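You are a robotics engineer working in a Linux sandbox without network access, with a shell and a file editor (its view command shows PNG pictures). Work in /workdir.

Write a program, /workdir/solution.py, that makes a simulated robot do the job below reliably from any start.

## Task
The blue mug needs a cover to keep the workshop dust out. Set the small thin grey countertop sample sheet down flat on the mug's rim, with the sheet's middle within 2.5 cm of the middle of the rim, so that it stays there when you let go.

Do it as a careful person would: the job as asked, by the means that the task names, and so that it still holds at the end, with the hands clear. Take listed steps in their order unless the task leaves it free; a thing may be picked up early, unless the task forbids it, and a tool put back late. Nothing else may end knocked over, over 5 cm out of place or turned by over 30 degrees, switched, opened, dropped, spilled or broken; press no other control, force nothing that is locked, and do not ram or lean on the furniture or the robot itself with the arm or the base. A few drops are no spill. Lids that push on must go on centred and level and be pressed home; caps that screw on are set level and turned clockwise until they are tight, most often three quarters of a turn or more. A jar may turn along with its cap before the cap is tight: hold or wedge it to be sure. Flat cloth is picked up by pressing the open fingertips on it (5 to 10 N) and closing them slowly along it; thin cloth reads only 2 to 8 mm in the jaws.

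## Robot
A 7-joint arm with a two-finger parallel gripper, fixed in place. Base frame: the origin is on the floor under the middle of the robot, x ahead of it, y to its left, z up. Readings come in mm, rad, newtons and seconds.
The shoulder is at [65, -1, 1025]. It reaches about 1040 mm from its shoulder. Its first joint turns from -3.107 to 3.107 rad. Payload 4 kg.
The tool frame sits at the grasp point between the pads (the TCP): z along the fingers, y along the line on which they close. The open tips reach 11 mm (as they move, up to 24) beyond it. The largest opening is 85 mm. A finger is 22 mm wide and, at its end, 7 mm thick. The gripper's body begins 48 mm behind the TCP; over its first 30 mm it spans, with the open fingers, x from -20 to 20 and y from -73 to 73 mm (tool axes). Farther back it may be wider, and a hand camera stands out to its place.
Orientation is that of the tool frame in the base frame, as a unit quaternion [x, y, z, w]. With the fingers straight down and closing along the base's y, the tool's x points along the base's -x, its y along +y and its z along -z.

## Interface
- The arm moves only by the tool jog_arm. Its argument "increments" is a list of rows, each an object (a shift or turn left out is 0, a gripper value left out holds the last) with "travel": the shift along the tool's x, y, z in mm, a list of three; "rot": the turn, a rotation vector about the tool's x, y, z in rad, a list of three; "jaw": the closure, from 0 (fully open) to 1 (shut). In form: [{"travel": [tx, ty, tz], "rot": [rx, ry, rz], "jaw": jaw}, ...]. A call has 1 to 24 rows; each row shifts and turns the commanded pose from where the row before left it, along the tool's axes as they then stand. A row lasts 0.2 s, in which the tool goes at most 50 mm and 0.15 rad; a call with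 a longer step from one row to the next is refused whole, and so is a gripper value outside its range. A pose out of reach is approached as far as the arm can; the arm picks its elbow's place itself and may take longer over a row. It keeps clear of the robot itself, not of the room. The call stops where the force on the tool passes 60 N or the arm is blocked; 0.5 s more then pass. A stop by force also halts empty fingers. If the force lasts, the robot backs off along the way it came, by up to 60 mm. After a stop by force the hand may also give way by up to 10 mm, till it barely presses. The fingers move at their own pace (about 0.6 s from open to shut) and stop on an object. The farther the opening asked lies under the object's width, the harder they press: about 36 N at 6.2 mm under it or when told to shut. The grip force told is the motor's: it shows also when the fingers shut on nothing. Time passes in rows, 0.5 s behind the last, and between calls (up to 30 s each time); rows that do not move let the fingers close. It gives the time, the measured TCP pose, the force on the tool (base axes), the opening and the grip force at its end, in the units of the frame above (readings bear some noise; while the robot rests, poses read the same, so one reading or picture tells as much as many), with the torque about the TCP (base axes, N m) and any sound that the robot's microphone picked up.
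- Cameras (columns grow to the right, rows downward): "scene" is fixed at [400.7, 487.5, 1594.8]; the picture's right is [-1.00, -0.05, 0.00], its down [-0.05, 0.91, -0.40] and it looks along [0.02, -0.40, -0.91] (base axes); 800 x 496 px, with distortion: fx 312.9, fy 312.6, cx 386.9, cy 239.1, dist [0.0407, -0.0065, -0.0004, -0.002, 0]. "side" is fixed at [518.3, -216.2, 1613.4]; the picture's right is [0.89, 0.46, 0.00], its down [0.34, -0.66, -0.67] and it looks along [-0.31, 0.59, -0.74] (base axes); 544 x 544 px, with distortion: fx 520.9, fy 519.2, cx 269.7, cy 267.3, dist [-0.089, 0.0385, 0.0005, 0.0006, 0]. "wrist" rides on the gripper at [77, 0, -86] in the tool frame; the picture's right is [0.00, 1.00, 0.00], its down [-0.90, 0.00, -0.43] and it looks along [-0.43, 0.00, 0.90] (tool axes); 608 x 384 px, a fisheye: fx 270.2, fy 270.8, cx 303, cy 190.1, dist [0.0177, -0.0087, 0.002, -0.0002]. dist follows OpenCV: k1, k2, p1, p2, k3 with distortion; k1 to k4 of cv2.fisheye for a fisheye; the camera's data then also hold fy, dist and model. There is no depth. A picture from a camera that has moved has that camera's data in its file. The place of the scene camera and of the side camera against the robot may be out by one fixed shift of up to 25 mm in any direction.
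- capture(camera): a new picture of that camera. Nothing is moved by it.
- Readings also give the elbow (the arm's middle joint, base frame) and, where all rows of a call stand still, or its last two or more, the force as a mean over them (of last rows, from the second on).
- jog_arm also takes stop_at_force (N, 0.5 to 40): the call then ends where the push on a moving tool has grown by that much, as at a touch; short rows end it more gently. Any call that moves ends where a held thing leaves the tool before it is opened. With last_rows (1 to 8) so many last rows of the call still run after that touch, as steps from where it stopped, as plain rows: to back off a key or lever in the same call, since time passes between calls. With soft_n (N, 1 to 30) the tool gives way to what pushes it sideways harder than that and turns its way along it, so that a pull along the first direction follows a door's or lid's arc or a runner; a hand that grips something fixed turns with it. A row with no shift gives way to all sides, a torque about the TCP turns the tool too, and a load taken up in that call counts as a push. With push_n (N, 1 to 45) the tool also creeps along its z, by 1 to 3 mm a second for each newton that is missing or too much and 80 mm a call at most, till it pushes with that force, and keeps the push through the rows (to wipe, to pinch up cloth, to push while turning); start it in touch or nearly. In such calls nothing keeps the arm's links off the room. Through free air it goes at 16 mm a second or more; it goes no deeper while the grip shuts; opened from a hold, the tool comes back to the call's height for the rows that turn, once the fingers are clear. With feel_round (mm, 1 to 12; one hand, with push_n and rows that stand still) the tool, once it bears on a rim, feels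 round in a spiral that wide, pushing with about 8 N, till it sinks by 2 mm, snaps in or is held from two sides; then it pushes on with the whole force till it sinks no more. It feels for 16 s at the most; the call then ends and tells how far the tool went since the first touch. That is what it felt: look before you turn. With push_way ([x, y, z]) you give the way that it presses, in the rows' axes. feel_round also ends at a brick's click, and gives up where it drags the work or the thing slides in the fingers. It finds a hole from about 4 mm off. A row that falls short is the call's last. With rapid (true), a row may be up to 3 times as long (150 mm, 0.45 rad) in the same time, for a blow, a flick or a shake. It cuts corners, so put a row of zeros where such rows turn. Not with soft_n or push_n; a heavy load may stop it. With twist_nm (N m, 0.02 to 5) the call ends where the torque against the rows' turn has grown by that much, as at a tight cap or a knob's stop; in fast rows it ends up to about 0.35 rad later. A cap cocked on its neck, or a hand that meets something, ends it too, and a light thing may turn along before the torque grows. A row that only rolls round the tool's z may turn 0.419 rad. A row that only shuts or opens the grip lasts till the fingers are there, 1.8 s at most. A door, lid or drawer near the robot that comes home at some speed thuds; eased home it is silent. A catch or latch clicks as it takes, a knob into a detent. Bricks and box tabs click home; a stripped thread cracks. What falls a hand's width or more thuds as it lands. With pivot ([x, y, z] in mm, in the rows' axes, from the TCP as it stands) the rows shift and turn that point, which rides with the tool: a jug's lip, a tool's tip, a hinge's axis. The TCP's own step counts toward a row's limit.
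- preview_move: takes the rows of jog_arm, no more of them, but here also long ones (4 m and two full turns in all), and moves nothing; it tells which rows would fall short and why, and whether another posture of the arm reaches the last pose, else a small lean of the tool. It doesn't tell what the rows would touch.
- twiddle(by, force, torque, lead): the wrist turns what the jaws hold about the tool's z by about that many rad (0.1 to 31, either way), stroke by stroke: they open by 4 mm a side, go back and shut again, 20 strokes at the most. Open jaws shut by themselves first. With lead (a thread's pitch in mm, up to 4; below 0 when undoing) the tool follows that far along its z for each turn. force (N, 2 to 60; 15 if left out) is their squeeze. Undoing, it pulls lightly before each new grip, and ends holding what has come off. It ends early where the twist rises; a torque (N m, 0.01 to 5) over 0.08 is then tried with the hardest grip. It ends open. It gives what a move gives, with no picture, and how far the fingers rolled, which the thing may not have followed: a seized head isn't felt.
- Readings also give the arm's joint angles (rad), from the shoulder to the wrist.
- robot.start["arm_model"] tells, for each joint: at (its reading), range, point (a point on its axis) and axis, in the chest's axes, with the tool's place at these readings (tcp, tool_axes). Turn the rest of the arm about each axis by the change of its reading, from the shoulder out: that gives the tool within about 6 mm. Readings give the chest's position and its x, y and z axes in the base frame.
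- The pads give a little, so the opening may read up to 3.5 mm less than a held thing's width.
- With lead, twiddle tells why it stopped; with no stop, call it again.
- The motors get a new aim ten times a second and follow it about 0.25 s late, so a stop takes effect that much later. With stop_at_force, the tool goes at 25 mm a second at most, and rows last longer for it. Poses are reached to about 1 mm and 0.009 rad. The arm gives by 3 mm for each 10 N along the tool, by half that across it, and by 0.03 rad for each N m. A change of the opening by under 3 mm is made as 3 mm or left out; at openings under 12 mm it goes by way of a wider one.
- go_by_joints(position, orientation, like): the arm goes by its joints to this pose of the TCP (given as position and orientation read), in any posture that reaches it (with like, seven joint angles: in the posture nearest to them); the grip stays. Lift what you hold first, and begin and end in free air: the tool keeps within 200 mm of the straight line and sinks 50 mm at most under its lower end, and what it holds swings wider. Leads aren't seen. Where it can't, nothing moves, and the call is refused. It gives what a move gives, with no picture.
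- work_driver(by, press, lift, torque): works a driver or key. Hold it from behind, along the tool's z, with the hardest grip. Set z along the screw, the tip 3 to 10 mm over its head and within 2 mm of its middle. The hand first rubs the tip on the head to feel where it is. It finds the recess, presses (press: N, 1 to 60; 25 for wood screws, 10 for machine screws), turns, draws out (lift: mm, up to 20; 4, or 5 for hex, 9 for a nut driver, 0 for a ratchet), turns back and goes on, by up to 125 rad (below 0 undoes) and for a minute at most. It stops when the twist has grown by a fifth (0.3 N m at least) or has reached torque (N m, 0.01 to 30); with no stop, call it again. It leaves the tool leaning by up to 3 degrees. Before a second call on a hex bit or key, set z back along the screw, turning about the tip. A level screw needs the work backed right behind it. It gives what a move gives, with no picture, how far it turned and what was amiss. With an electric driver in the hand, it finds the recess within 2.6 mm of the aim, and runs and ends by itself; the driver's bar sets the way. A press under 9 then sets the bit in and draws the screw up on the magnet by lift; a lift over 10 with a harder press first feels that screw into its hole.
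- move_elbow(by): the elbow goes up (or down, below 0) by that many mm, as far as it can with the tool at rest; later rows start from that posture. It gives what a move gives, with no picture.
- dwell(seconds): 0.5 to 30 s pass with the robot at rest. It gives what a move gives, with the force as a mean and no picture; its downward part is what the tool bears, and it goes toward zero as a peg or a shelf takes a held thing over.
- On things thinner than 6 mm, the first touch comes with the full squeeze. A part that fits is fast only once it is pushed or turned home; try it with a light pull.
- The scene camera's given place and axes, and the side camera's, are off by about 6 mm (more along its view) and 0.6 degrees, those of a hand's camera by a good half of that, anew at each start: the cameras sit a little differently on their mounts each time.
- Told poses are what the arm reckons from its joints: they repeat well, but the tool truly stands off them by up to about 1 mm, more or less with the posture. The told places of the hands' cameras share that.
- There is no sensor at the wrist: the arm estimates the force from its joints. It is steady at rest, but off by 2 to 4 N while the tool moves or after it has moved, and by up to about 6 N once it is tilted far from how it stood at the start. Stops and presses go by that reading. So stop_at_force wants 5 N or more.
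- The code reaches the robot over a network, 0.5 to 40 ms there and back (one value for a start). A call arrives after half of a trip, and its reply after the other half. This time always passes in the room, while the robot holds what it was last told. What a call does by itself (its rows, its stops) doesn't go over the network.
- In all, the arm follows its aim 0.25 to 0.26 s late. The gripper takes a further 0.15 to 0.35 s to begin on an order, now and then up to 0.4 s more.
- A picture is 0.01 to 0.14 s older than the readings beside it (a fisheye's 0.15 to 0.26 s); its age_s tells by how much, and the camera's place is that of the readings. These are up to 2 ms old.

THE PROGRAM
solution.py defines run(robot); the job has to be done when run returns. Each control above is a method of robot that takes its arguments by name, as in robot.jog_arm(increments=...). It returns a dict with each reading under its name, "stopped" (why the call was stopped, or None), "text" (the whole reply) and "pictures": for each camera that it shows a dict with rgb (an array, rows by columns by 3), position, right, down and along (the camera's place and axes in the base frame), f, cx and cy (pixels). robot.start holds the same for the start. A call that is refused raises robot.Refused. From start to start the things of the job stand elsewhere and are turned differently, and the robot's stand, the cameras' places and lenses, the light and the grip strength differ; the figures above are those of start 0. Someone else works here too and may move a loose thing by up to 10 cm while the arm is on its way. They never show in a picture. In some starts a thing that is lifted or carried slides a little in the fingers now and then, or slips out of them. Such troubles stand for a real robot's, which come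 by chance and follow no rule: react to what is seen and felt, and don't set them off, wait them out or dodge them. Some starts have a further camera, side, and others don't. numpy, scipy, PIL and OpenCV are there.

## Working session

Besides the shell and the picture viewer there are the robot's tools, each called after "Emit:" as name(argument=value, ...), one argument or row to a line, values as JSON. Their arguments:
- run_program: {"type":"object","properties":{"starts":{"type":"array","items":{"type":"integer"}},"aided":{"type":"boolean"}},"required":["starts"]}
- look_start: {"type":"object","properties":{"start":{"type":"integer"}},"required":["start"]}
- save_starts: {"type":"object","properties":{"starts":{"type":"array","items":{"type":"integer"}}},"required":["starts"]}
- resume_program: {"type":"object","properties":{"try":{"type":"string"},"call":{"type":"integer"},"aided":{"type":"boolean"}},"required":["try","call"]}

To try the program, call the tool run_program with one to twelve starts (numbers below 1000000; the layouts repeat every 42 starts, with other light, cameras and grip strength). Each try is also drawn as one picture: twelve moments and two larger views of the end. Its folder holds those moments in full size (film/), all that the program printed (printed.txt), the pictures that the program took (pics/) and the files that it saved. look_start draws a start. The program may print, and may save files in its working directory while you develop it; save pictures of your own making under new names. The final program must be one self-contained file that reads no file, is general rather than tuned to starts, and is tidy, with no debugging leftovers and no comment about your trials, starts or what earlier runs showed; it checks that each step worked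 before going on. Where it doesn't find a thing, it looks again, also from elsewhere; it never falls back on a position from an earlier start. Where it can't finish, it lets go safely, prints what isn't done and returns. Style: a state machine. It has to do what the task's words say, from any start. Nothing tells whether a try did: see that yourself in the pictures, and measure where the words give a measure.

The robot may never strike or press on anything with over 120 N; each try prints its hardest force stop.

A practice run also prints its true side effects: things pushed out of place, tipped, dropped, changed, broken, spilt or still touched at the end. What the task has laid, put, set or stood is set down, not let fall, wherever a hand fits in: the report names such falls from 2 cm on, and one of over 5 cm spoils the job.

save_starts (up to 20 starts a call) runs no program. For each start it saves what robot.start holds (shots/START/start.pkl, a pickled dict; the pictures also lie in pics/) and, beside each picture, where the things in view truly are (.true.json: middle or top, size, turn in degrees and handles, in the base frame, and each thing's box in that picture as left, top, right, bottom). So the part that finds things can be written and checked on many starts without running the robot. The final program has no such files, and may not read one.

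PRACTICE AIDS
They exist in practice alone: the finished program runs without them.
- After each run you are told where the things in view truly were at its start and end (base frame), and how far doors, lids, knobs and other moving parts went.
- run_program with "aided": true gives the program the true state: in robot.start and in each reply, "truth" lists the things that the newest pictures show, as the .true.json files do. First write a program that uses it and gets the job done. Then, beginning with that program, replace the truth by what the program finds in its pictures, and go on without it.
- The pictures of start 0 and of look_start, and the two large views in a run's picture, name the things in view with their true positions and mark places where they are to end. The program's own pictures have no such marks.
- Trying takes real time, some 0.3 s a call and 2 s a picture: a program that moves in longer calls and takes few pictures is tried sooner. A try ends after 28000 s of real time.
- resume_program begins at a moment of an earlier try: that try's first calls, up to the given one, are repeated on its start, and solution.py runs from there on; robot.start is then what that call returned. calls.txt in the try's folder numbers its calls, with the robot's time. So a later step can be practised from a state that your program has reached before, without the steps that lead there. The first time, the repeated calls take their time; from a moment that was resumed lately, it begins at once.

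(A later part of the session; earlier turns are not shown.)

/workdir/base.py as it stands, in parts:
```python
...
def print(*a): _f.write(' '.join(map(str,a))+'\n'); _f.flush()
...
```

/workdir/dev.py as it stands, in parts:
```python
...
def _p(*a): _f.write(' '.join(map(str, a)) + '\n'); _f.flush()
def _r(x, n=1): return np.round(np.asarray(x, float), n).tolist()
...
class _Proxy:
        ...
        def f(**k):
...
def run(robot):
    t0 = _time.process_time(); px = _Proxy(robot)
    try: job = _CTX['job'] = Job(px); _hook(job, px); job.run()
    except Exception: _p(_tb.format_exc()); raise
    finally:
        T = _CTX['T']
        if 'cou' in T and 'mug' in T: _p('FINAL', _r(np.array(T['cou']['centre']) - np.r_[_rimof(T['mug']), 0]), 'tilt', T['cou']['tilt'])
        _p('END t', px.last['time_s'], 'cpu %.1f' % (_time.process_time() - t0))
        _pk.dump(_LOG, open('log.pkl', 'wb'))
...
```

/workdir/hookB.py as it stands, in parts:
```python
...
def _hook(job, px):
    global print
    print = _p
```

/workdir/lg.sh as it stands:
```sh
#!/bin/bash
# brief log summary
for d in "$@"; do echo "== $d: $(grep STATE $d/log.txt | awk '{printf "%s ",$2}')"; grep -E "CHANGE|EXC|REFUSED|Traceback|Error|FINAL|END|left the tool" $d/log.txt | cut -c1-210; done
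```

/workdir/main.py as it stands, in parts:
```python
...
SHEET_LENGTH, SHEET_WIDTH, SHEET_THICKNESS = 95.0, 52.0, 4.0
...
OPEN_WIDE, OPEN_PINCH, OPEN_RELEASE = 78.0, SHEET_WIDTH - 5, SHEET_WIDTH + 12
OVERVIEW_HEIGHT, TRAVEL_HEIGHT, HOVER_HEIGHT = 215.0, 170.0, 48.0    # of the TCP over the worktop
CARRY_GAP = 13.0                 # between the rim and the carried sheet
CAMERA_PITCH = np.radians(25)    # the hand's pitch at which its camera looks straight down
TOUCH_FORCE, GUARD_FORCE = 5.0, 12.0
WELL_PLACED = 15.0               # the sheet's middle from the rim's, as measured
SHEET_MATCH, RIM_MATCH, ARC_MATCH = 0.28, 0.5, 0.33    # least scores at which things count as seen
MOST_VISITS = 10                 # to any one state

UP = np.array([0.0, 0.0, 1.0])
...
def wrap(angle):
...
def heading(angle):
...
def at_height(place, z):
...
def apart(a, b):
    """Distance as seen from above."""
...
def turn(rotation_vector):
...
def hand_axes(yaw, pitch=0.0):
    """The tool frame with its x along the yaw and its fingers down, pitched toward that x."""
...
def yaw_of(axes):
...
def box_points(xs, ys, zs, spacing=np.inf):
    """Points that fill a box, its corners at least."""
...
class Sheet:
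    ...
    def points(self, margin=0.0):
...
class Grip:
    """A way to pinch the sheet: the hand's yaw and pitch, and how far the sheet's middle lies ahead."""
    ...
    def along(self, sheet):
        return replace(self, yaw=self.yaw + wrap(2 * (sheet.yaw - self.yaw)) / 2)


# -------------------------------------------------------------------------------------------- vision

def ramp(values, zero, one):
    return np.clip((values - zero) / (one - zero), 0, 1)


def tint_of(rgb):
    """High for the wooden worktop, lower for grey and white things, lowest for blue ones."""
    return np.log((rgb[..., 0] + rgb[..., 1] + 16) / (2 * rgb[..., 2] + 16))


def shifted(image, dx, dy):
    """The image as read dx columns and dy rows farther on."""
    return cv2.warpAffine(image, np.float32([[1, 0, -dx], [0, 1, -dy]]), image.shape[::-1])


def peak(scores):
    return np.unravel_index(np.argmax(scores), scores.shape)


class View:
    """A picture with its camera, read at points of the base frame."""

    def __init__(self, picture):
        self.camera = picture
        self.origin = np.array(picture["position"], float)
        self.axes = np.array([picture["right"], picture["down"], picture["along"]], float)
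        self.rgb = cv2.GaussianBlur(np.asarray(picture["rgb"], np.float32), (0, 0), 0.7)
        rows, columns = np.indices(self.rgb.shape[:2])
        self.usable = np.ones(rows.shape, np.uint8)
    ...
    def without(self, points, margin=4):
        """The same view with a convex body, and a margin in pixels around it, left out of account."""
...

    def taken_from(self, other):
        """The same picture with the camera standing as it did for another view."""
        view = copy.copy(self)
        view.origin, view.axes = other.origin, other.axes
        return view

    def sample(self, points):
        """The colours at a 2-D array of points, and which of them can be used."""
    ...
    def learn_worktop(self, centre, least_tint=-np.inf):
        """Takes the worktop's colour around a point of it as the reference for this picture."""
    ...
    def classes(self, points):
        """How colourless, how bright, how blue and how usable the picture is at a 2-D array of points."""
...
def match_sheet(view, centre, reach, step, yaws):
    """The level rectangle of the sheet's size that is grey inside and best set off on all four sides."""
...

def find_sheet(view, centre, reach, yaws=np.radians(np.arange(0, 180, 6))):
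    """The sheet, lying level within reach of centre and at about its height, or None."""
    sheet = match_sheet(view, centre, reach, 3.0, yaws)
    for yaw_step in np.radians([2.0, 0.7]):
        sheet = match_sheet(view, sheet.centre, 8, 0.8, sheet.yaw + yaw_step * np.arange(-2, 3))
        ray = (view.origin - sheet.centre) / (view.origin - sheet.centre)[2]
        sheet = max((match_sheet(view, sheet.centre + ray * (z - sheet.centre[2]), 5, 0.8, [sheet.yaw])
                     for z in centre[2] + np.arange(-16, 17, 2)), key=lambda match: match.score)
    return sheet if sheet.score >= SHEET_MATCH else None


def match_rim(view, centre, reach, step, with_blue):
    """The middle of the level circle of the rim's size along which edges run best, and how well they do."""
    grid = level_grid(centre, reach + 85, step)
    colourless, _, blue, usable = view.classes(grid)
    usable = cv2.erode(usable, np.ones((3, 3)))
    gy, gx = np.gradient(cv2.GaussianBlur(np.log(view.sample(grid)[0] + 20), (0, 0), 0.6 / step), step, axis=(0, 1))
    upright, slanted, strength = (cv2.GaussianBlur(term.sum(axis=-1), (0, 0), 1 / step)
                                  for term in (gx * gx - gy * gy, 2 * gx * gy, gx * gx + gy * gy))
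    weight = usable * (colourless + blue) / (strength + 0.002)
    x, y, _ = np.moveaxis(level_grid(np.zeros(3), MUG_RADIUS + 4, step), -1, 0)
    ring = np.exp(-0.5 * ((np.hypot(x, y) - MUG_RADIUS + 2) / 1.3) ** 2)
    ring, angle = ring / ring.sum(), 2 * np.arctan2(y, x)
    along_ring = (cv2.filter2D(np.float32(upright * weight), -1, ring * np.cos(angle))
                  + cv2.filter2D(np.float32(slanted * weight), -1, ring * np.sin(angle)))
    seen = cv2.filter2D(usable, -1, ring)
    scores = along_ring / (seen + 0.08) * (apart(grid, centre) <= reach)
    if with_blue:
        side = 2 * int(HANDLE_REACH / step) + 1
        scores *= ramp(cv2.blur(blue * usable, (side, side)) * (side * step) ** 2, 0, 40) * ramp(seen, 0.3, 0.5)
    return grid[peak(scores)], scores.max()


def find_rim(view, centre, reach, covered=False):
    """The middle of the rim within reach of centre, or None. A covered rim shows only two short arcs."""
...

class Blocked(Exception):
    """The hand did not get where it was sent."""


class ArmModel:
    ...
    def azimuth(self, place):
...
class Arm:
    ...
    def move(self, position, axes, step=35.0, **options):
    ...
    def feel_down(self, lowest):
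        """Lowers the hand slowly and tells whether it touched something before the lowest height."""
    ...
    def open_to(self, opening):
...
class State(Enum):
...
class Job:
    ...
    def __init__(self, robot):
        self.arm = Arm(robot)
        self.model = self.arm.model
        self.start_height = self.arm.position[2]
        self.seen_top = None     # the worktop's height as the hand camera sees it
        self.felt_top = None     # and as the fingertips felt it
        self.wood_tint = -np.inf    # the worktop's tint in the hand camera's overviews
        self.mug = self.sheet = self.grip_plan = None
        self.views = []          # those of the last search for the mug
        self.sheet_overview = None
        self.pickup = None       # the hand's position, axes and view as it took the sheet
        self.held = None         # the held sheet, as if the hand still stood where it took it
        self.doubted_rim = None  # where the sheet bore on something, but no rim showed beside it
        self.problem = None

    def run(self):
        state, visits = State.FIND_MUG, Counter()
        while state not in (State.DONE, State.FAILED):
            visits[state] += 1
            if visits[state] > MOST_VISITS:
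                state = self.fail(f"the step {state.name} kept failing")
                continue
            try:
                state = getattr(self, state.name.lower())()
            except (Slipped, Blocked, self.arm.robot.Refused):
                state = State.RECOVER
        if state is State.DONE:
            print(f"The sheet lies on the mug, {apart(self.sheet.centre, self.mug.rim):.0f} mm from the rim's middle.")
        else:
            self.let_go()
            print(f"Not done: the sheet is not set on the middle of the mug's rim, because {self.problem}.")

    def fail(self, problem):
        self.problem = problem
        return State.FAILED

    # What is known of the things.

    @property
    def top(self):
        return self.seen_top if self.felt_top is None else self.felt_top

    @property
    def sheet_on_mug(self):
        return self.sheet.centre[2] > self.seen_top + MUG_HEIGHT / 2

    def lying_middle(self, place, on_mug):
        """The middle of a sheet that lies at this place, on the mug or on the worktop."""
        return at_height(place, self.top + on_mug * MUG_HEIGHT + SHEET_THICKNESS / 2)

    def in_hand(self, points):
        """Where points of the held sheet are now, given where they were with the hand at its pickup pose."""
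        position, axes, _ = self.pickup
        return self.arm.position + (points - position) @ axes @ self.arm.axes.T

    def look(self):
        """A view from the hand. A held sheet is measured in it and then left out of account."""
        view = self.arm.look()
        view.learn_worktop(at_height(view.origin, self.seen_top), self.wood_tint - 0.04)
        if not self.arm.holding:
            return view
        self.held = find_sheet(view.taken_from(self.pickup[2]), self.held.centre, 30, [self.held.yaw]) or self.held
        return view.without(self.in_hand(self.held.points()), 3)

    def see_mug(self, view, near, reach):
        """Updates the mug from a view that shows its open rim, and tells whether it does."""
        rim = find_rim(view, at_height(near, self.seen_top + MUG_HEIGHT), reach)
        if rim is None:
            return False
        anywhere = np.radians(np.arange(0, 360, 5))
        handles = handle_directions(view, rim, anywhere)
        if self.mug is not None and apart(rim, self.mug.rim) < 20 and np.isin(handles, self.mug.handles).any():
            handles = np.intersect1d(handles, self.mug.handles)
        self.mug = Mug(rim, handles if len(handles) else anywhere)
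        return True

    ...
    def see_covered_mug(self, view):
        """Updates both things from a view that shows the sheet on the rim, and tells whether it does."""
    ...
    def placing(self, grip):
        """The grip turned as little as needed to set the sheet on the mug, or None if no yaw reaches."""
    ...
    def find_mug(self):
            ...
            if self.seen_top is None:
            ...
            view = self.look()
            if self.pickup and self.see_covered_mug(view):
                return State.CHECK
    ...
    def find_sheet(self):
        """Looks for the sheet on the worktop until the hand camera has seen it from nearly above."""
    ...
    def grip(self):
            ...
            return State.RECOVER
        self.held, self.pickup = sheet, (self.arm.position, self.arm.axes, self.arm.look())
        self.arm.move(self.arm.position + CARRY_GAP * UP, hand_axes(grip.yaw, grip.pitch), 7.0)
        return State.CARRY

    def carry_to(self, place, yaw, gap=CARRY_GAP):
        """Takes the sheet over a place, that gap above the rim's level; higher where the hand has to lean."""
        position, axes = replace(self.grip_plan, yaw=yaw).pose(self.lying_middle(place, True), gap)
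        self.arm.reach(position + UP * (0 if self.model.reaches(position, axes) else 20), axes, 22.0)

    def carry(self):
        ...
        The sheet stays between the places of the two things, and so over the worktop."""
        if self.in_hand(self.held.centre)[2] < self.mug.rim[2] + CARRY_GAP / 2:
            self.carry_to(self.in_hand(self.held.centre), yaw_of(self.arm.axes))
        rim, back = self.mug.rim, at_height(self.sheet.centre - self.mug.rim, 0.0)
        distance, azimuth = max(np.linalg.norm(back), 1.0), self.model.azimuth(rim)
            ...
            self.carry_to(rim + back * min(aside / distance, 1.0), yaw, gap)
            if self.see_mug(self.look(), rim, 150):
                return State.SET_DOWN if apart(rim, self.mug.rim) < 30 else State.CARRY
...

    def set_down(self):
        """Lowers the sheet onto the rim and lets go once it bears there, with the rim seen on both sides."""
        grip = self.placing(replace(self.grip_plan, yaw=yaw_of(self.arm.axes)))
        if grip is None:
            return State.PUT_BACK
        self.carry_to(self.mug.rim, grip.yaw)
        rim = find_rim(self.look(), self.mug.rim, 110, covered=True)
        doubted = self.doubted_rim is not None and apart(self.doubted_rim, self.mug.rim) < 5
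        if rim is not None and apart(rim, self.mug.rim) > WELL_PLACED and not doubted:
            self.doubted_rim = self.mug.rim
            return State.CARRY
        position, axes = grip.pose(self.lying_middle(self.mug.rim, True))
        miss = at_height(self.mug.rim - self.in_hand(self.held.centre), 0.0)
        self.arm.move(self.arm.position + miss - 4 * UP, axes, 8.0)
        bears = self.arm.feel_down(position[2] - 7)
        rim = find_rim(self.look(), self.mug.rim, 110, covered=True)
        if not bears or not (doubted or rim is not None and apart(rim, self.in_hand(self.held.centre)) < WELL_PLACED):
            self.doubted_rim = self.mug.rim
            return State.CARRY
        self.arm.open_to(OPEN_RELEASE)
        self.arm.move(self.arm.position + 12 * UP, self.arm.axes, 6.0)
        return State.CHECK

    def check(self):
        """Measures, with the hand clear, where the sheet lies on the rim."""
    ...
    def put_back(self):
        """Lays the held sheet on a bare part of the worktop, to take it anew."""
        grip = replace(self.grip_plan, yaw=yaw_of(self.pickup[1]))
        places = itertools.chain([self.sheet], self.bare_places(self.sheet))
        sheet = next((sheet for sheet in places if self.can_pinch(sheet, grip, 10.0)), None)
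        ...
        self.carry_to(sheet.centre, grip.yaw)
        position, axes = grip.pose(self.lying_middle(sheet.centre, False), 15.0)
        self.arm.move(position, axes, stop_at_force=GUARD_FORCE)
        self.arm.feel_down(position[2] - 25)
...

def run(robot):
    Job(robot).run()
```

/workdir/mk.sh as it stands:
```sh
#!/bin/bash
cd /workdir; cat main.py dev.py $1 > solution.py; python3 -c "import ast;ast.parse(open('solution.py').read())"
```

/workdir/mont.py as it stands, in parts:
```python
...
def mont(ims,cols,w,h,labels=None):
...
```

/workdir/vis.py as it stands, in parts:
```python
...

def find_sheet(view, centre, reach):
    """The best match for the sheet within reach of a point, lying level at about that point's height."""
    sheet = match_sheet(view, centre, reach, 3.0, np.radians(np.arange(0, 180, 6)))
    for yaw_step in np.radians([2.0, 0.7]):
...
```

```bash
cd /workdir && python3 - <<'E'
s=open('main.py').read()
def rep(a,b,n=1):
    global s
    assert s.count(a)==n,(a,s.count(a))
    s=s.replace(a,b)
rep("OVERVIEW_HEIGHT, TRAVEL_HEIGHT, HOVER_HEIGHT = 215.0, 170.0, 48.0    # of the TCP over the worktop","OVERVIEW_HEIGHT, TRAVEL_HEIGHT = 215.0, 170.0    # of the TCP over the worktop")
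rep("CARRY_GAP = 13.0 ","CARRY_GAP = 16.0 ")
rep("WELL_PLACED = 15.0 ","WELL_PLACED = 17.0 ")
rep("SHEET_MATCH, RIM_MATCH, ARC_MATCH = 0.28, 0.5, 0.33    # least scores at which things count as seen",
    "SHEET_MATCH, HOLD_MATCH, RIM_MATCH, ARC_MATCH = 0.28, 0.22, 0.5, 0.33    # least scores that count as seen")
rep("MOST_VISITS = 10 ","MOST_VISITS = 16 ")
rep('''        return replace(self, yaw=self.yaw + wrap(2 * (sheet.yaw - self.yaw)) / 2)
''','''        return replace(self, yaw=self.yaw + wrap(2 * (sheet.yaw - self.yaw)) / 2)


@dataclass
class Hold:
    """How the sheet sits in the fingers. With arrays for its fields, it stands for many such ways at once."""
    middle: np.ndarray    # in the tool frame
    pitch: float          # the hand's pitch at which the sheet is level

    def place(self, points, hand):
        """Where points of the sheet, given from its middle, are with the hand as it stands."""
        in_tool = self.middle[..., None, :] + points @ turn(np.multiply.outer(self.pitch, [0.0, 1.0, 0.0]))
        return hand.position + in_tool @ hand.axes.T

    def pose(self, middle, yaw, gap):
        """The hand's pose with the sheet level, that gap higher than it would lie with this middle."""
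        position, axes = Grip(yaw, self.pitch, 0.0).pose(middle, gap)
        return at_height(middle - axes @ self.middle, position[2]), axes

    def nearby(self):
        """The holds that differ from this one by a small shift."""
        shifts = box_points((-3, 3), (-8, 8), (-8, 8), 0.7)
        return Hold(self.middle + shifts, np.full(len(shifts), self.pitch))

    def slid(self, ahead):
        """The holds that this one may slide into, as the side that overhangs the pinch droops."""
        droop, slide, sink = box_points((0, 40), (-6, 6), (0, 3), 0.65).T
        pitch = self.pitch + np.sign(ahead) * np.radians(droop)
        pinch = self.middle - ahead * turn([0.0, self.pitch, 0.0])[0]
        lengthwise = turn(np.outer(pitch, [0.0, 1.0, 0.0]))[:, 0]
        return Hold(pinch + (ahead + slide)[:, None] * lengthwise + np.outer(sink, [0.0, 0.0, 1.0]), pitch)
''')
rep('''    def taken_from(self, other):
        """The same picture with the camera standing as it did for another view."""
        view = copy.copy(self)
        view.origin, view.axes = other.origin, other.axes
        return view

''','')
rep('''def find_sheet(view, centre, reach, yaws=np.radians(np.arange(0, 180, 6))):''','''def find_sheet(view, centre, reach):''')
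rep("sheet = match_sheet(view, centre, reach, 3.0, yaws)","sheet = match_sheet(view, centre, reach, 3.0, np.radians(np.arange(0, 180, 6)))")
rep('''def match_rim(view''','''def find_hold(view, hand, holds):
    """That one of many holds whose outline runs best along the edges of something grey, or None."""
    outline = at_height([(x, side) for x in np.linspace(-0.9, 0.9, 12) for side in (-1, 1)]
                        + [(end, y) for y in np.linspace(-0.8, 0.8, 6) for end in (-1, 1)], 0.0)
    inner, outer = (holds.place(outline * [SHEET_LENGTH / 2, SHEET_WIDTH / 2, 0] + out * np.trunc(outline), hand)
                    for out in (-0.8, 0.8))
    (inside, usable_inside), (outside, usable_outside) = view.sample(inner), view.sample(outer)
    contrast, usable = np.sum(np.log((inside + 20) / (outside + 20)) ** 2, axis=-1), usable_inside * usable_outside
    scores = np.sum(usable * view.classes(inner)[0] * contrast / (contrast + 0.1), axis=1) / (usable.sum(axis=1) + 2)
    best = np.argmax(scores)
    return Hold(holds.middle[best], holds.pitch[best]) if scores[best] >= HOLD_MATCH else None


def match_rim(view''')
rep('''class Blocked(Exception):''','''class Askew(Exception):
    """The fingers hold something, but the sheet is not seen in them in a way that could be levelled."""


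class Blocked(Exception):''')
rep('''        self.pickup = None       # the hand's position, axes and view as it took the sheet
        self.held = None         # the held sheet, as if the hand still stood where it took it
''','''        self.first_hold = self.hold = None    # as the sheet was pinched, and as it was last seen
''')
rep('''            except (Slipped, Blocked, self.arm.robot.Refused):
                state = State.RECOVER
''','''            except Askew:
                state = State.PUT_BACK
            except (Slipped, Blocked, self.arm.robot.Refused):
                state = State.RECOVER
''')
a=s.index("    def in_hand(self, points):"); b=s.index("    def see_mug(self")
s=s[:a]+'''    @property
    def held_middle(self):
        return self.arm.position + self.arm.axes @ self.hold.middle

    def look(self):
        view = self.arm.look()
        return view.learn_worktop(at_height(view.origin, self.seen_top), self.wood_tint - 0.04)

    def look_past_sheet(self):
        """A view in which the held sheet is measured and then left out of account."""
        view = self.look()
        hold = find_hold(view, self.arm, self.first_hold.slid(self.grip_plan.ahead))
        if hold is None:
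            raise Askew
        self.hold = hold
        return view.without(hold.place(Sheet(np.zeros(3), 0.0).points(), self.arm), 3)

'''+s[b:]
rep("if self.pickup and self.see_covered_mug(view):","if self.hold and self.see_covered_mug(view):")
rep('''        self.held, self.pickup = sheet, (self.arm.position, self.arm.axes, self.arm.look())
        self.arm.move(self.arm.position + CARRY_GAP * UP, hand_axes(grip.yaw, grip.pitch), 7.0)
        return State.CARRY
''','''        expected = Hold((sheet.centre - self.arm.position) @ self.arm.axes, grip.pitch)
        self.first_hold = self.hold = find_hold(self.look(), self.arm, expected.nearby()) or expected
        self.arm.move(self.arm.position + CARRY_GAP * UP, hand_axes(grip.yaw, grip.pitch), 7.0)
        return State.CARRY
''')
rep('''        position, axes = replace(self.grip_plan, yaw=yaw).pose(self.lying_middle(place, True), gap)
''','''        position, axes = self.hold.pose(self.lying_middle(place, True), yaw, gap)
''')
rep('''        if self.in_hand(self.held.centre)[2] < self.mug.rim[2] + CARRY_GAP / 2:
            self.carry_to(self.in_hand(self.held.centre), yaw_of(self.arm.axes))
''','''        if self.held_middle[2] < self.mug.rim[2] + CARRY_GAP / 2:
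            self.carry_to(self.held_middle, yaw_of(self.arm.axes))
''')
rep("            if self.see_mug(self.look(), rim, 150):","            if self.see_mug(self.look_past_sheet(), rim, 150):")
a=s.index("    def set_down(self):"); b=s.index("    def check(self):")
s=s[:a]+'''    def set_down(self):
        """Lowers the sheet onto the rim and lets go once it bears there, with the rim seen on both sides."""
        grip = self.placing(replace(self.grip_plan, yaw=yaw_of(self.arm.axes), pitch=self.hold.pitch))
        if grip is None:
            return State.PUT_BACK
        self.carry_to(self.mug.rim, grip.yaw)
        rim = find_rim(self.look_past_sheet(), self.mug.rim, 110, covered=True)
        doubted = self.doubted_rim is not None and apart(self.doubted_rim, self.mug.rim) < 5
        if rim is not None and apart(rim, self.mug.rim) > WELL_PLACED and not doubted:
            self.doubted_rim = self.mug.rim
            return State.CARRY
        position, axes = self.hold.pose(self.lying_middle(self.mug.rim, True), grip.yaw, 9.0)
        self.arm.move(position, axes, 8.0)
        bears = self.arm.feel_down(position[2] - 16)
        rim = find_rim(self.look_past_sheet(), self.mug.rim, 110, covered=True)
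        if not bears or not (doubted or rim is not None and apart(rim, self.held_middle) < WELL_PLACED):
            self.doubted_rim = self.mug.rim
            return State.CARRY
        self.arm.open_to(OPEN_RELEASE)
        self.arm.move(self.arm.position + 12 * UP, self.arm.axes, 6.0)
        return State.CHECK

'''+s[b:]
rep("        grip = replace(self.grip_plan, yaw=yaw_of(self.pickup[1]))\n","        grip = replace(self.grip_plan, pitch=self.hold.pitch)\n")
rep("        position, axes = grip.pose(self.lying_middle(sheet.centre, False), 15.0)\n","        position, axes = self.hold.pose(self.lying_middle(sheet.centre, False), grip.yaw, 15.0)\n")
open('main.py','w').write(s)

d=open('dev.py').read()
d=d.replace("def run(robot):","""_fh = find_hold
def find_hold(view, hand, holds):
    global HOLD_MATCH
    keep = HOLD_MATCH; sc = 0
    for HOLD_MATCH in (0.5, 0.4, 0.3, keep):
        h = _fh(view, hand, holds)
        if h: sc = HOLD_MATCH; break
    HOLD_MATCH = keep
    _p('     hold', h and (_r(h.middle), _r(np.degrees(h.pitch))), 'score>', sc)
    return h
def run(robot):""").replace("    t0 = _time.process_time(); px = _Proxy(robot)","    global print\n    print = _p\n    t0 = _time.process_time(); px = _Proxy(robot)")
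open('dev.py','w').write(d)
E
./mk.sh; python3 - <<'E'
import sys; sys.path.insert(0,'/workdir')
from main import *
h=Hold(np.array([20.,0,19]),0.0); m=h.slid(20); print(m.middle.shape, h.nearby().middle.shape)
class H: position=np.zeros(3); axes=hand_axes(0,0.2)
print(Hold(np.array([20.,0,19]),0.2).place(np.array([[40.,0,0],[-40,10,0]]),H))
print(m.middle[np.argmax(m.pitch)], m.place(np.array([[40.,0,0],[-40,10,0]]),H).shape)
E
```

```text
(7560, 3) (5760, 3)
[[ 63.37604884   0.         -14.64787836]
 [-16.62395116 -10.         -14.64787836]]
[10.7246222   0.         27.99902654] (7560, 2, 3)
```

```bash
cd /workdir && cat > hookD.py <<'E'
import os as _os
def _hook(job, px):
    T = [t for t in px.start['truth'] if t['name'].startswith('mug')]
    try: n = int(open('/workdir/tmp/counter').read())
    except Exception: n = 0
    key = int(abs(px.start['position'][0] * 7 + px.start['position'][1] * 3) * 10 + px.start['pictures']['wrist']['f'] * 100)
    orig = job.set_down; st = {'done': False}
    def sd():
        if st['done']: return orig()
        st['done'] = True
        off = [24, 31, 37, 43, 50, 58, 70, 85][key % 8]
        yaw = yaw_of(job.arm.axes)
        d = job.held_middle[:2] - job.mug.rim[:2]; d /= np.linalg.norm(d)
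        m = _CTX['T']['mug']
        if off >= 58:
            h = heading(np.radians(m['yaw'] + (key // 8 % 3 - 1) * 15))
            if h @ np.array([1, 1]) > -0.5:
                d = h; az = job.model.azimuth(job.mug.rim); yaw = az + wrap(2 * (np.arctan2(d[1], d[0]) + np.pi / 2 - az)) / 2
        _p('   CHANGE provoked drop at', off, 'dir vs handle', _r(np.degrees(wrap(np.arctan2(d[1], d[0]) - np.radians(m['yaw'])))))
        job.carry_to(job.mug.rim[:2] + off * d, yaw)
        job.arm.open_to(60.0)
        raise Slipped
    job.set_down = sd
E
./mk.sh hookD.py
```

```text
(no output)
```

Emit:
run_program(
  starts=[33,34,35,36,37,38,40,41,43,44,45,46],
  aided=true,
)

```text
start 33: the program ran to its end; ended at 223 s after 154 calls; force stops 0; side effects: none; picture: runs/017_start33/film.png
truly, at the start (base frame, mm): countertop sample middle [500.0, 190.0, 891.0], turned -45.0 degrees; mug middle [704.0, 132.0, 936.0], turned 2.0 degrees
truly, at the end (base frame, mm): countertop sample middle [686.0, 130.0, 986.0], turned -109.0 degrees; mug middle [704.0, 132.0, 936.0], turned 2.0 degrees; island near top drawer middle [649.0, 412.0, 738.0], slid to 0.0 (shut 0.0, open 420.0)
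truly, parts that move: island near top drawer slides from 0 (shut) to 420 (open) mm: 0 at the start, 0 to 0 on the way, 0 at the end

start 34: the program ran to its end; ended at 151 s after 101 calls; force stops 0; side effects: none; picture: runs/017_start34/film.png
truly, at the start (base frame, mm): countertop sample middle [487.0, 332.0, 891.0], turned -45.0 degrees; mug middle [378.0, 476.0, 936.0], turned 168.0 degrees
truly, at the end (base frame, mm): countertop sample middle [399.0, 472.0, 986.0], turned -122.0 degrees; mug middle [378.0, 476.0, 936.0], turned 168.0 degrees; cut list middle [502.0, 613.0, 889.0], its own corners [[378.0, 625.0, 889.0], [581.0, 517.0, 889.0], [626.0, 601.0, 889.0], [423.0, 708.0, 889.0]], 100% lying open

start 35: the program ran to its end; ended at 70 s after 52 calls; force stops 0; side effects: none; picture: runs/017_start35/film.png
truly, at the start (base frame, mm): countertop sample middle [373.0, 224.0, 891.0], turned -45.0 degrees; mug middle [264.0, 552.0, 936.0], turned 157.0 degrees
truly, at the end (base frame, mm): countertop sample middle [295.0, 480.0, 891.0], turned 6.0 degrees; mug middle [264.0, 552.0, 936.0], turned 157.0 degrees; cut list middle [537.0, 577.0, 889.0], its own corners [[413.0, 589.0, 889.0], [616.0, 481.0, 889.0], [661.0, 565.0, 889.0], [458.0, 673.0, 889.0]], 100% lying open

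start 36: the program ran to its end; ended at 118 s after 88 calls; force stops 0; side effects: none; picture: runs/017_start36/film.png
truly, at the start (base frame, mm): countertop sample middle [377.0, 310.0, 891.0], turned -45.0 degrees; mug middle [186.0, 404.0, 936.0], turned -13.0 degrees
truly, at the end (base frame, mm): countertop sample middle [172.0, 408.0, 986.0], turned 51.0 degrees; mug middle [186.0, 404.0, 936.0], turned -13.0 degrees; cut list middle [431.0, 613.0, 889.0], its own corners [[307.0, 625.0, 889.0], [510.0, 517.0, 889.0], [555.0, 601.0, 889.0], [352.0, 708.0, 889.0]], 100% lying open

start 37: the program ran to its end; ended at 103 s after 84 calls; force stops 0; side effects: none; picture: runs/017_start37/film.png
truly, at the start (base frame, mm): countertop sample middle [412.0, 226.0, 891.0], turned -45.0 degrees; mug middle [238.0, 543.0, 936.0], turned 70.0 degrees
truly, at the end (base frame, mm): countertop sample middle [231.0, 527.0, 986.0], turned 122.0 degrees; mug middle [238.0, 543.0, 936.0], turned 70.0 degrees; cut list middle [502.0, 613.0, 889.0], its own corners [[378.0, 625.0, 889.0], [581.0, 517.0, 889.0], [626.0, 601.0, 889.0], [423.0, 708.0, 889.0]], 100% lying open
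truly, parts that move: island near top drawer slides from 0 (shut) to 420 (open) mm: 0 at the start, 0 to 0 on the way, 0 at the end

start 38: the program ran to its end; ended at 156 s after 108 calls; force stops 0; side effects: none; picture: runs/017_start38/film.png
truly, at the start (base frame, mm): countertop sample middle [538.0, 4.0, 891.0], turned -45.0 degrees; mug middle [218.0, 544.0, 936.0], turned -94.0 degrees
truly, at the end (base frame, mm): countertop sample middle [224.0, 561.0, 986.0], turned 49.0 degrees; mug middle [217.0, 544.0, 936.0], turned -97.0 degrees; cut list middle [502.0, 542.0, 889.0], its own corners [[378.0, 554.0, 889.0], [581.0, 446.0, 889.0], [626.0, 530.0, 889.0], [423.0, 638.0, 889.0]], 100% lying open

start 40: the program ran to its end; ended at 136 s after 97 calls; force stops 0; side effects: none; picture: runs/017_start40/film.png
truly, at the start (base frame, mm): countertop sample middle [641.0, 296.0, 891.0], turned -45.0 degrees; mug middle [379.0, 463.0, 936.0], turned -22.0 degrees
truly, at the end (base frame, mm): countertop sample middle [365.0, 470.0, 986.0], turned 72.0 degrees; mug middle [378.0, 463.0, 936.0], turned -22.0 degrees; cut list middle [502.0, 612.0, 889.0], its own corners [[378.0, 624.0, 889.0], [581.0, 516.0, 889.0], [626.0, 600.0, 889.0], [423.0, 708.0, 889.0]], 100% lying open

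start 41: the program ran to its end; ended at 372 s after 337 calls; force stops 0; side effects: island sample is still touched; picture: runs/017_start41/film.png
truly, at the start (base frame, mm): countertop sample middle [585.0, 144.0, 891.0], turned -45.0 degrees; mug middle [481.0, 275.0, 936.0], turned -76.0 degrees
truly, at the end (base frame, mm): countertop sample middle [491.0, 272.0, 986.0], turned 36.0 degrees; mug middle [481.0, 275.0, 936.0], turned -75.0 degrees; cut list middle [502.0, 612.0, 889.0], its own corners [[378.0, 624.0, 889.0], [581.0, 516.0, 889.0], [626.0, 600.0, 889.0], [423.0, 708.0, 889.0]], 100% lying open

start 43: the program ran to its end; ended at 160 s after 109 calls; force stops 0; side effects: none; picture: runs/017_start43/film.png
truly, at the start (base frame, mm): countertop sample middle [551.0, 237.0, 891.0], turned -45.0 degrees; mug middle [377.0, 306.0, 936.0], turned -75.0 degrees
truly, at the end (base frame, mm): countertop sample middle [373.0, 325.0, 986.0], turned 13.0 degrees; mug middle [377.0, 306.0, 936.0], turned -75.0 degrees; cut list middle [502.0, 542.0, 889.0], its own corners [[378.0, 554.0, 889.0], [581.0, 446.0, 889.0], [626.0, 530.0, 889.0], [423.0, 638.0, 889.0]], 100% lying open

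start 44: the program ran to its end; ended at 44 s after 36 calls; force stops 0; side effects: none; picture: runs/017_start44/film.png
truly, at the start (base frame, mm): countertop sample middle [192.0, 372.0, 891.0], turned -45.0 degrees; mug middle [286.0, 427.0, 936.0], turned 95.0 degrees; cut list middle [466.0, 577.0, 889.0], its own corners [[343.0, 589.0, 889.0], [546.0, 481.0, 889.0], [590.0, 565.0, 889.0], [387.0, 673.0, 889.0]], 100% lying open
truly, at the end (base frame, mm): countertop sample middle [192.0, 372.0, 891.0], turned -45.0 degrees; mug middle [234.0, 472.0, 936.0], turned 97.0 degrees; cut list middle [466.0, 577.0, 889.0], its own corners [[343.0, 589.0, 889.0], [546.0, 481.0, 889.0], [590.0, 565.0, 889.0], [387.0, 673.0, 889.0]], 100% lying open

start 45: the program ran to its end; ended at 74 s after 50 calls; force stops 0; side effects: none; picture: runs/017_start45/film.png
truly, at the start (base frame, mm): countertop sample middle [470.0, 393.0, 891.0], turned -45.0 degrees; mug middle [282.0, 635.0, 936.0], turned 46.0 degrees
truly, at the end (base frame, mm): countertop sample middle [388.0, 770.0, 891.0], turned -38.0 degrees; mug middle [282.0, 635.0, 936.0], turned 46.0 degrees; cut list middle [502.0, 613.0, 889.0], its own corners [[378.0, 625.0, 889.0], [581.0, 517.0, 889.0], [626.0, 601.0, 889.0], [423.0, 708.0, 889.0]], 100% lying open

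start 46: the program ran to its end; ended at 165 s after 127 calls; force stops 0; side effects: none; picture: runs/017_start46/film.png
truly, at the start (base frame, mm): countertop sample middle [368.0, 217.0, 891.0], turned -45.0 degrees; mug middle [342.0, 374.0, 936.0], turned 92.0 degrees; cut list middle [502.0, 542.0, 889.0], its own corners [[378.0, 554.0, 889.0], [581.0, 446.0, 889.0], [626.0, 530.0, 889.0], [423.0, 638.0, 889.0]], 100% lying open
truly, at the end (base frame, mm): countertop sample middle [343.0, 356.0, 986.0], turned -159.0 degrees; mug middle [342.0, 374.0, 936.0], turned 92.0 degrees; cut list middle [502.0, 542.0, 889.0], its own corners [[378.0, 554.0, 889.0], [581.0, 446.0, 889.0], [626.0, 530.0, 889.0], [423.0, 638.0, 889.0]], 100% lying open
```

```bash
cd /workdir; ./lg.sh runs/017_* | cut -c1-260 | grep -v "^END" | awk '!s[$0]++ || /^==/'; grep -h "Not done" runs/017_*/log.txt
```

```text
== runs/017_start33: find_mug find_sheet approach grip carry recover find_mug find_sheet approach grip carry recover find_mug find_sheet approach grip carry recover find_mug find_sheet approach drag recover find_mug find_sheet approach grip carry set_down chec
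   #30 jog_arm 5  t 45.5 p [483.2, 204.5, 1006.5] F [0.2, 0.0, -1.0] w 46.7 gf 0.0 j [0.48, 0.41, 0.05, 1.46, -0.02, 1.26, -1.22] STOP stopped in row 5: the held thing left the tool; th
   EXC Slipped ['carry:861', 'carry_to:855', 'reach:499']
   CHANGE cou [499.0, 189.0, 891.0] -44.0 -> [486.0, 202.0, 891.0] -44.0 tilt 0
   #58 jog_arm 17  t 87.5 p [515.0, 188.1, 1021.1] F [-1.2, 0.5, -0.3] w 47.2 gf 0.0 j [0.24, 0.48, -0.24, 1.34, 0.12, 1.35, -0.53] STOP stopped in row 7: the held thing left the tool; th
   EXC Slipped ['carry:867', 'carry_to:855', 'reach:499']
   CHANGE cou [485.0, 201.0, 891.0] -44.0 -> [500.0, 209.0, 891.0] 6.0 tilt 0
   CHANGE provoked drop at 31 dir vs handle 156.3
   CHANGE cou [604.0, 164.0, 1000.0] 67.0 -> [596.0, 119.0, 891.0] 76.0 tilt 0
   CHANGE cou [596.0, 119.0, 891.0] 76.0 -> [567.0, 172.0, 891.0] 76.0 tilt 0
FINAL [1.0, -1.3, 986.0] tilt 0
== runs/017_start34: find_mug find_sheet approach grip carry recover find_mug find_sheet approach drag recover find_mug find_sheet approach grip carry set_down check 
   CHANGE provoked drop at 58 dir vs handle 133.7
   CHANGE cou [443.0, 400.0, 1002.0] 31.0 -> [430.0, 409.0, 891.0] 20.0 tilt 180
FINAL [2.4, -0.0, 986.0] tilt 180
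== runs/017_start35: find_mug find_sheet approach grip carry recover find_mug find_sheet approach drag recover 
   CHANGE provoked drop at 70 dir vs handle 129.8
   CHANGE cou [307.0, 460.0, 1002.0] 15.0 -> [295.0, 480.0, 891.0] 6.0 tilt 0
   jog_arm REFUSED -0.0023529411764706687 is not a number from 0 to 1
   EXC Refused ['recover:923', 'open_to:522', 'jog:468']
FINAL [13.5, -64.6, 891.0] tilt 0
== runs/017_start36: find_mug find_sheet approach approach grip carry recover find_mug find_sheet approach grip carry set_down check 
   CHANGE cou [377.0, 310.0, 891.0] -45.0 -> [404.0, 256.0, 891.0] -45.0 tilt 0
   CHANGE provoked drop at 50 dir vs handle -18.3
   CHANGE cou [244.0, 365.0, 1003.0] 57.0 -> [308.0, 304.0, 891.0] -4.0 tilt 180
FINAL [4.5, -0.3, 986.0] tilt 180
== runs/017_start37: find_mug find_sheet approach grip carry recover find_mug check approach grip carry set_down check 
   CHANGE provoked drop at 31 dir vs handle -134.5
   CHANGE cou [268.0, 452.0, 1002.0] 31.0 -> [247.0, 497.0, 986.0] 33.0 tilt 0
FINAL [-0.5, 1.9, 986.0] tilt 0
== runs/017_start38: find_mug find_sheet approach approach grip carry recover find_mug find_sheet approach drag recover find_mug find_sheet approach grip carry set_down check 
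   CHANGE cou [538.0, 4.0, 891.0] -45.0 -> [599.0, 74.0, 891.0] -43.0 tilt 0
   CHANGE provoked drop at 70 dir vs handle 39.4
   CHANGE cou [271.0, 494.0, 1002.0] 37.0 -> [263.0, 475.0, 891.0] 76.0 tilt 0
   CHANGE cou [263.0, 475.0, 891.0] 76.0 -> [322.0, 475.0, 891.0] 76.0 tilt 0
FINAL [4.7, -1.9, 986.0] tilt 0
== runs/017_start40: find_mug find_sheet approach grip carry recover find_mug find_sheet approach drag recover find_mug find_sheet approach grip carry set_down check 
   CHANGE provoked drop at 70 dir vs handle 0.0
   CHANGE cou [436.0, 425.0, 1003.0] 58.0 -> [490.0, 412.0, 891.0] 62.0 tilt 180
   CHANGE cou [490.0, 412.0, 891.0] 62.0 -> [547.0, 413.0, 891.0] 62.0 tilt 180
FINAL [4.6, -0.1, 986.0] tilt 180
== runs/017_start41: find_mug find_sheet approach grip carry recover find_mug check approach grip carry put_back recover carry put_back recover carry put_back recover carry put_back recover carry put_back recover carry put_back recover carry put_back recover c
   CHANGE provoked drop at 24 dir vs handle 19.2
   CHANGE cou [524.0, 221.0, 1002.0] 37.0 -> [490.0, 271.0, 986.0] 35.0 tilt 0
   EXC Blocked ['put_back:911', 'move:490']
FINAL [-2.1, -2.4, 1041.0] tilt 2
== runs/017_start43: find_mug find_sheet approach grip carry recover find_mug find_sheet approach grip carry recover find_mug find_sheet approach grip carry set_down recover recover find_mug check 
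   CHANGE provoked drop at 58 dir vs handle 15.0
   CHANGE cou [451.0, 288.0, 1000.0] 65.0 -> [414.0, 134.0, 891.0] 106.0 tilt 0
   #65 jog_arm 5  t 97.5 p [421.4, 112.0, 1006.8] F [-0.1, -0.2, -0.2] w 46.9 gf 0.0 j [0.38, 0.2, 0.1, 1.76, -0.02, 1.17, 1.57] STOP stopped in row 5: the held thing left the tool; th
   CHANGE cou [415.0, 134.0, 891.0] 107.0 -> [420.0, 128.0, 891.0] 95.0 tilt 0
   #97 jog_arm 4  t 151.1 p [350.8, 315.9, 1021.3] F [0.1, -0.5, -0.7] w 38.0 gf 0.0 j [0.99, 0.26, 0.17, 1.64, 0.0, 1.17, -0.59] STOP stopped in row 4: the held thing left the tool; th
   EXC Slipped ['set_down:877', 'carry_to:855', 'reach:499']
   #98 jog_arm 2  t 151.7 p [350.6, 316.2, 1036.1] F [-0.2, -0.8, -0.7] w 47.2 gf 0.0 j [0.99, 0.25, 0.17, 1.61, 0.0, 1.22, -0.59] STOP stopped in row 1: the held thing left the tool; th
   EXC Blocked ['recover:925', 'rise:503', 'reach:499']
   CHANGE cou [396.0, 240.0, 999.0] 14.0 -> [373.0, 325.0, 986.0] 13.0 tilt 0
FINAL [0.9, 0.6, 986.0] tilt 0
== runs/017_start44: find_mug find_sheet approach recover find_mug find_sheet approach drag recover 
   EXC Blocked ['approach:793', 'move:490']
   CHANGE mug [286.0, 427.0, 936.0] 95.0 -> [234.0, 472.0, 936.0] 97.0 tilt 0
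FINAL [-44.3, -81.1, 891.0] tilt 0
== runs/017_start45: find_mug find_sheet approach grip carry recover find_mug find_sheet approach drag recover 
   CHANGE provoked drop at 58 dir vs handle 0.0
   CHANGE cou [325.0, 559.0, 1003.0] -141.0 -> [388.0, 770.0, 891.0] -38.0 tilt 180
   jog_arm REFUSED -0.003529411764705781 is not a number from 0 to 1
FINAL [119.2, 148.7, 891.0] tilt 180
== runs/017_start46: find_mug find_sheet approach grip carry recover find_mug find_sheet approach grip carry recover find_mug find_sheet approach grip carry set_down carry set_down check find_mug check 
   CHANGE provoked drop at 70 dir vs handle 15.0
   CHANGE cou [360.0, 267.0, 1002.0] -170.0 -> [296.0, 490.0, 891.0] -130.0 tilt 180
   #65 jog_arm 5  t 96.4 p [311.6, 512.4, 1006.5] F [2.3, 0.9, 0.9] w 47.1 gf 0.0 j [1.07, 0.66, -0.09, 1.04, 0.05, 1.44, -0.27] STOP stopped in row 5: the held thing left the tool; th
FINAL [0.3, 1.0, 986.0] tilt 180
Not done: the sheet is not set on the middle of the mug's rim, because the sheet can be neither pinched nor slid clear.
Not done: the sheet is not set on the middle of the mug's rim, because the step CARRY kept failing.
Not done: the sheet is not set on the middle of the mug's rim, because the sheet can be neither pinched nor slid clear.
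Not done: the sheet is not set on the middle of the mug's rim, because the sheet can be neither pinched nor slid clear.
```

```bash
cd /workdir && cut -c1-200 runs/017_start44/log.txt | sed -n '/STATE find_sheet/,$p' | head -70
```

```text
STATE find_sheet
     sheet [184.3, 377.1, 876.8] 128.6 score 0.21 reach 750 
     sheet [206.0, 377.9, 900.8] 135.3 score 0.73 reach 750 
     sheet [209.0, 366.6, 908.8] 135.3 score 0.75 reach 750 
   #12 jog_arm 3  t 16.0 p [213.6, 379.5, 1105.9] F [1.0, -1.0, 2.5] w 85.2 gf 0.0 j [1.23, -0.08, 0.04, 1.84, 0.01, 0.94, -0.01] 
   #14 capture wrist
     rim [284.2, 413.3, 985.8] score 0.84 (True,)
     sheet [189.5, 377.0, 892.8] 134.7 score 0.75 reach 400 
   est top 890.8 None mug [284.2, 413.3, 985.8] n 3 err [-3.5, 5.2] herr [-5.0, 5.0] sheet [189.5, 377.0, 892.8] 135
STATE approach
   #15 jog_arm 1  t 18.4 p [214.5, 379.4, 1105.7] F [1.3, -1.6, 2.3] w 78.0 gf 0.0 j [1.23, -0.07, 0.04, 1.83, 0.01, 0.95, -0.01] 
   #16 jog_arm 18  t 22.7 p [171.6, 394.3, 1061.1] F [-2.0, -1.2, 1.0] w 78.0 gf 0.2 j [1.5, 0.4, 0.02, 1.36, 0.25, 1.61, -2.3] 
   #18 capture wrist
     rim [290.3, 410.3, 985.8] score 0.85 (True,)
     sheet [197.0, 373.2, 892.8] 135.3 score 0.78 reach 130 
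   #19 jog_arm 1  t 24.8 p [181.4, 390.2, 1061.3] F [-1.2, 0.0, 0.4] w 78.0 gf 0.1 j [1.48, 0.39, 0.03, 1.38, 0.26, 1.59, -2.26] 
   #20 jog_arm 4 {'stop_at_force': 12.0} t 28.6 p [181.5, 388.7, 993.2] F [-2.2, 0.1, 3.1] w 78.4 gf 0.1 j [1.49, 0.42, 0.02, 1.55, 0.27, 1.39, -2.33] STOP stopped in row 3: the force on the tool chan
   EXC Blocked ['approach:793', 'move:490']
   est top 890.8 None mug [290.3, 410.3, 985.8] n 3 err [2.6, 2.2] herr [-5.0, 5.0] sheet [197.0, 373.2, 892.8] 135
STATE recover
   #21 jog_arm 1  t 29.3 p [181.5, 388.8, 993.4] F [-1.4, -0.7, 4.7] w 78.4 gf 0.1 j [1.49, 0.43, 0.02, 1.55, 0.27, 1.39, -2.33] 
   #22 jog_arm 3  t 30.4 p [181.5, 388.9, 1060.0] F [-0.9, 1.6, -0.7] w 78.0 gf 0.0 j [1.49, 0.38, 0.02, 1.4, 0.26, 1.58, -2.27] 
   #23 jog_arm 1  t 31.6 p [181.6, 388.9, 1059.9] F [-0.8, 1.3, 0.0] w 85.2 gf 0.0 j [1.49, 0.38, 0.02, 1.4, 0.26, 1.58, -2.27] 
   est top 890.8 None mug [290.3, 410.3, 985.8] n 3 err [2.6, 2.2] herr [-5.0, 5.0] sheet [197.0, 373.2, 892.8] 135
STATE find_mug
   #24 capture scene
   CHANGE mug [286.0, 427.0, 936.0] 95.0 -> [234.0, 472.0, 936.0] 97.0 tilt 0
   #25 capture side
   #26 jog_arm 17  t 35.6 p [281.2, 393.6, 1105.9] F [0.3, 0.1, -1.0] w 85.2 gf 0.0 j [1.01, 0.03, -0.04, 1.73, -0.01, 0.95, 0.01] 
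   #28 capture wrist
     rim [234.8, 457.5, 985.8] score 0.84 (True,)
   est top 890.8 None mug [234.8, 457.5, 985.8] n 18 err [-1.5, 4.4] herr [-2.0, 168.0] sheet [197.0, 373.2, 892.8] 135
STATE find_sheet
     sheet [190.8, 376.8, 894.8] 134.0 score 0.54 reach 750 
     sheet [206.3, 378.2, 902.8] 136.0 score 0.58 reach 750 
     sheet [209.1, 367.4, 908.8] 134.6 score 0.72 reach 750 
   #29 jog_arm 2  t 39.5 p [213.4, 378.7, 1105.0] F [0.9, -2.0, 1.3] w 85.2 gf 0.0 j [1.06, -0.07, -0.12, 1.83, -0.01, 0.94, 0.01] 
   #30 jog_arm 1  t 40.2 p [214.9, 380.8, 1105.9] F [0.4, -2.6, 0.6] w 85.2 gf 0.0 j [1.06, -0.06, -0.12, 1.81, -0.01, 0.96, 0.02] 
   #32 capture wrist
     rim [233.3, 457.5, 985.8] score 0.85 (True,)
     sheet [189.8, 376.2, 892.8] 134.7 score 0.75 reach 400 
   est top 890.8 None mug [233.3, 457.5, 985.8] n 8 err [-3.0, 4.4] herr [-2.0, 148.0] sheet [189.8, 376.2, 892.8] 135
STATE approach
   est top 890.8 None mug [233.3, 457.5, 985.8] n 8 err [-3.0, 4.4] herr [-2.0, 148.0] sheet [189.8, 376.2, 892.8] 135
STATE drag
   #33 jog_arm 1  t 42.4 p [193.7, 387.1, 1106.0] F [0.8, -1.0, 0.9] w 85.2 gf 0.1 j [1.08, -0.07, -0.14, 1.83, -0.03, 0.94, 0.04] 
   #35 capture wrist
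     rim [232.7, 456.9, 985.8] score 0.85 (True,)
     sheet [189.4, 377.0, 894.8] 134.6 score 0.75 reach 130 
   est top 890.8 None mug [232.7, 456.9, 985.8] n 7 err [-3.6, 3.8] herr [-2.0, 143.0] sheet [189.4, 377.0, 894.8] 135
STATE recover
   jog_arm REFUSED -0.0023529411764706687 is not a number from 0 to 1
   EXC Refused ['recover:923', 'open_to:522', 'jog:468']
   est top 890.8 None mug [232.7, 456.9, 985.8] n 7 err [-3.6, 3.8] herr [-2.0, 143.0] sheet [189.4, 377.0, 894.8] 135
The hand could not be taken clear.
Not done: the sheet is not set on the middle of the mug's rim, because the sheet can be neither pinched nor slid clear.
FINAL [-44.3, -81.1, 891.0] tilt 0
END t 43.4 cpu 7.1
```

```bash
cd /workdir && for s in 35 45; do tail -14 runs/017_start$s/log.txt | cut -c1-200; done; python3 - <<'E'
import cv2,glob
from mont import mont
fs=[sorted(glob.glob(f'runs/017_start{s}/pics/*wrist*.png'))[-1] for s in (35,44,45)]
cv2.imwrite('tmp/m.png',mont([cv2.imread(f)[...,::-1] for f in fs],3,608,384,[f[5:] for f in fs])[...,::-1])
E
```

```text
STATE drag
   #49 jog_arm 1  t 68.7 p [285.2, 461.0, 1103.1] F [0.1, -1.2, -1.8] w 85.2 gf 0.1 j [0.92, 0.18, -0.23, 1.57, 0.06, 0.96, -0.05] 
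   #51 capture wrist
     rim [280.1, 542.8, 984.4] score 0.83 (True,)
     sheet [293.9, 479.0, 887.4] 6.0 score 0.78 reach 130 
   est top 889.4 888.1 mug [280.1, 542.8, 984.4] n 4 err [-1.4, -1.8] herr [-2.0, 148.0] sheet [293.9, 479.0, 887.4] 6 grip 315 0 20
STATE recover
   jog_arm REFUSED -0.0023529411764706687 is not a number from 0 to 1
   EXC Refused ['recover:923', 'open_to:522', 'jog:468']
   est top 889.4 888.1 mug [280.1, 542.8, 984.4] n 4 err [-1.4, -1.8] herr [-2.0, 148.0] sheet [293.9, 479.0, 887.4] 6 grip 315 0 20
The hand could not be taken clear.
Not done: the sheet is not set on the middle of the mug's rim, because the sheet can be neither pinched nor slid clear.
FINAL [13.5, -64.6, 891.0] tilt 0
END t 69.7 cpu 7.8
   est top 891.8 888.8 mug [265.7, 623.6, 986.8] n 2 err [-3.1, 2.3] herr [-1.0, 4.0] sheet [384.4, 772.4, 891.8] 142 grip 135 0 20
STATE drag
   #49 capture wrist
     rim [281.0, 699.5, 986.8] score 0.18 (True,)
     sheet [384.1, 772.1, 891.8] 142.0 score 0.78 reach 130 
   est top 891.8 888.8 mug [265.7, 623.6, 986.8] n 2 err [-3.1, 2.3] herr [-1.0, 4.0] sheet [384.1, 772.1, 891.8] 142 grip 135 0 20
STATE recover
   jog_arm REFUSED -0.003529411764705781 is not a number from 0 to 1
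   EXC Refused ['recover:923', 'open_to:522', 'jog:468']
   est top 891.8 888.8 mug [265.7, 623.6, 986.8] n 2 err [-3.1, 2.3] herr [-1.0, 4.0] sheet [384.1, 772.1, 891.8] 142 grip 135 0 20
The hand could not be taken clear.
Not done: the sheet is not set on the middle of the mug's rim, because the sheet can be neither pinched nor slid clear.
FINAL [119.2, 148.7, 891.0] tilt 180
END t 71.1 cpu 10.3
```

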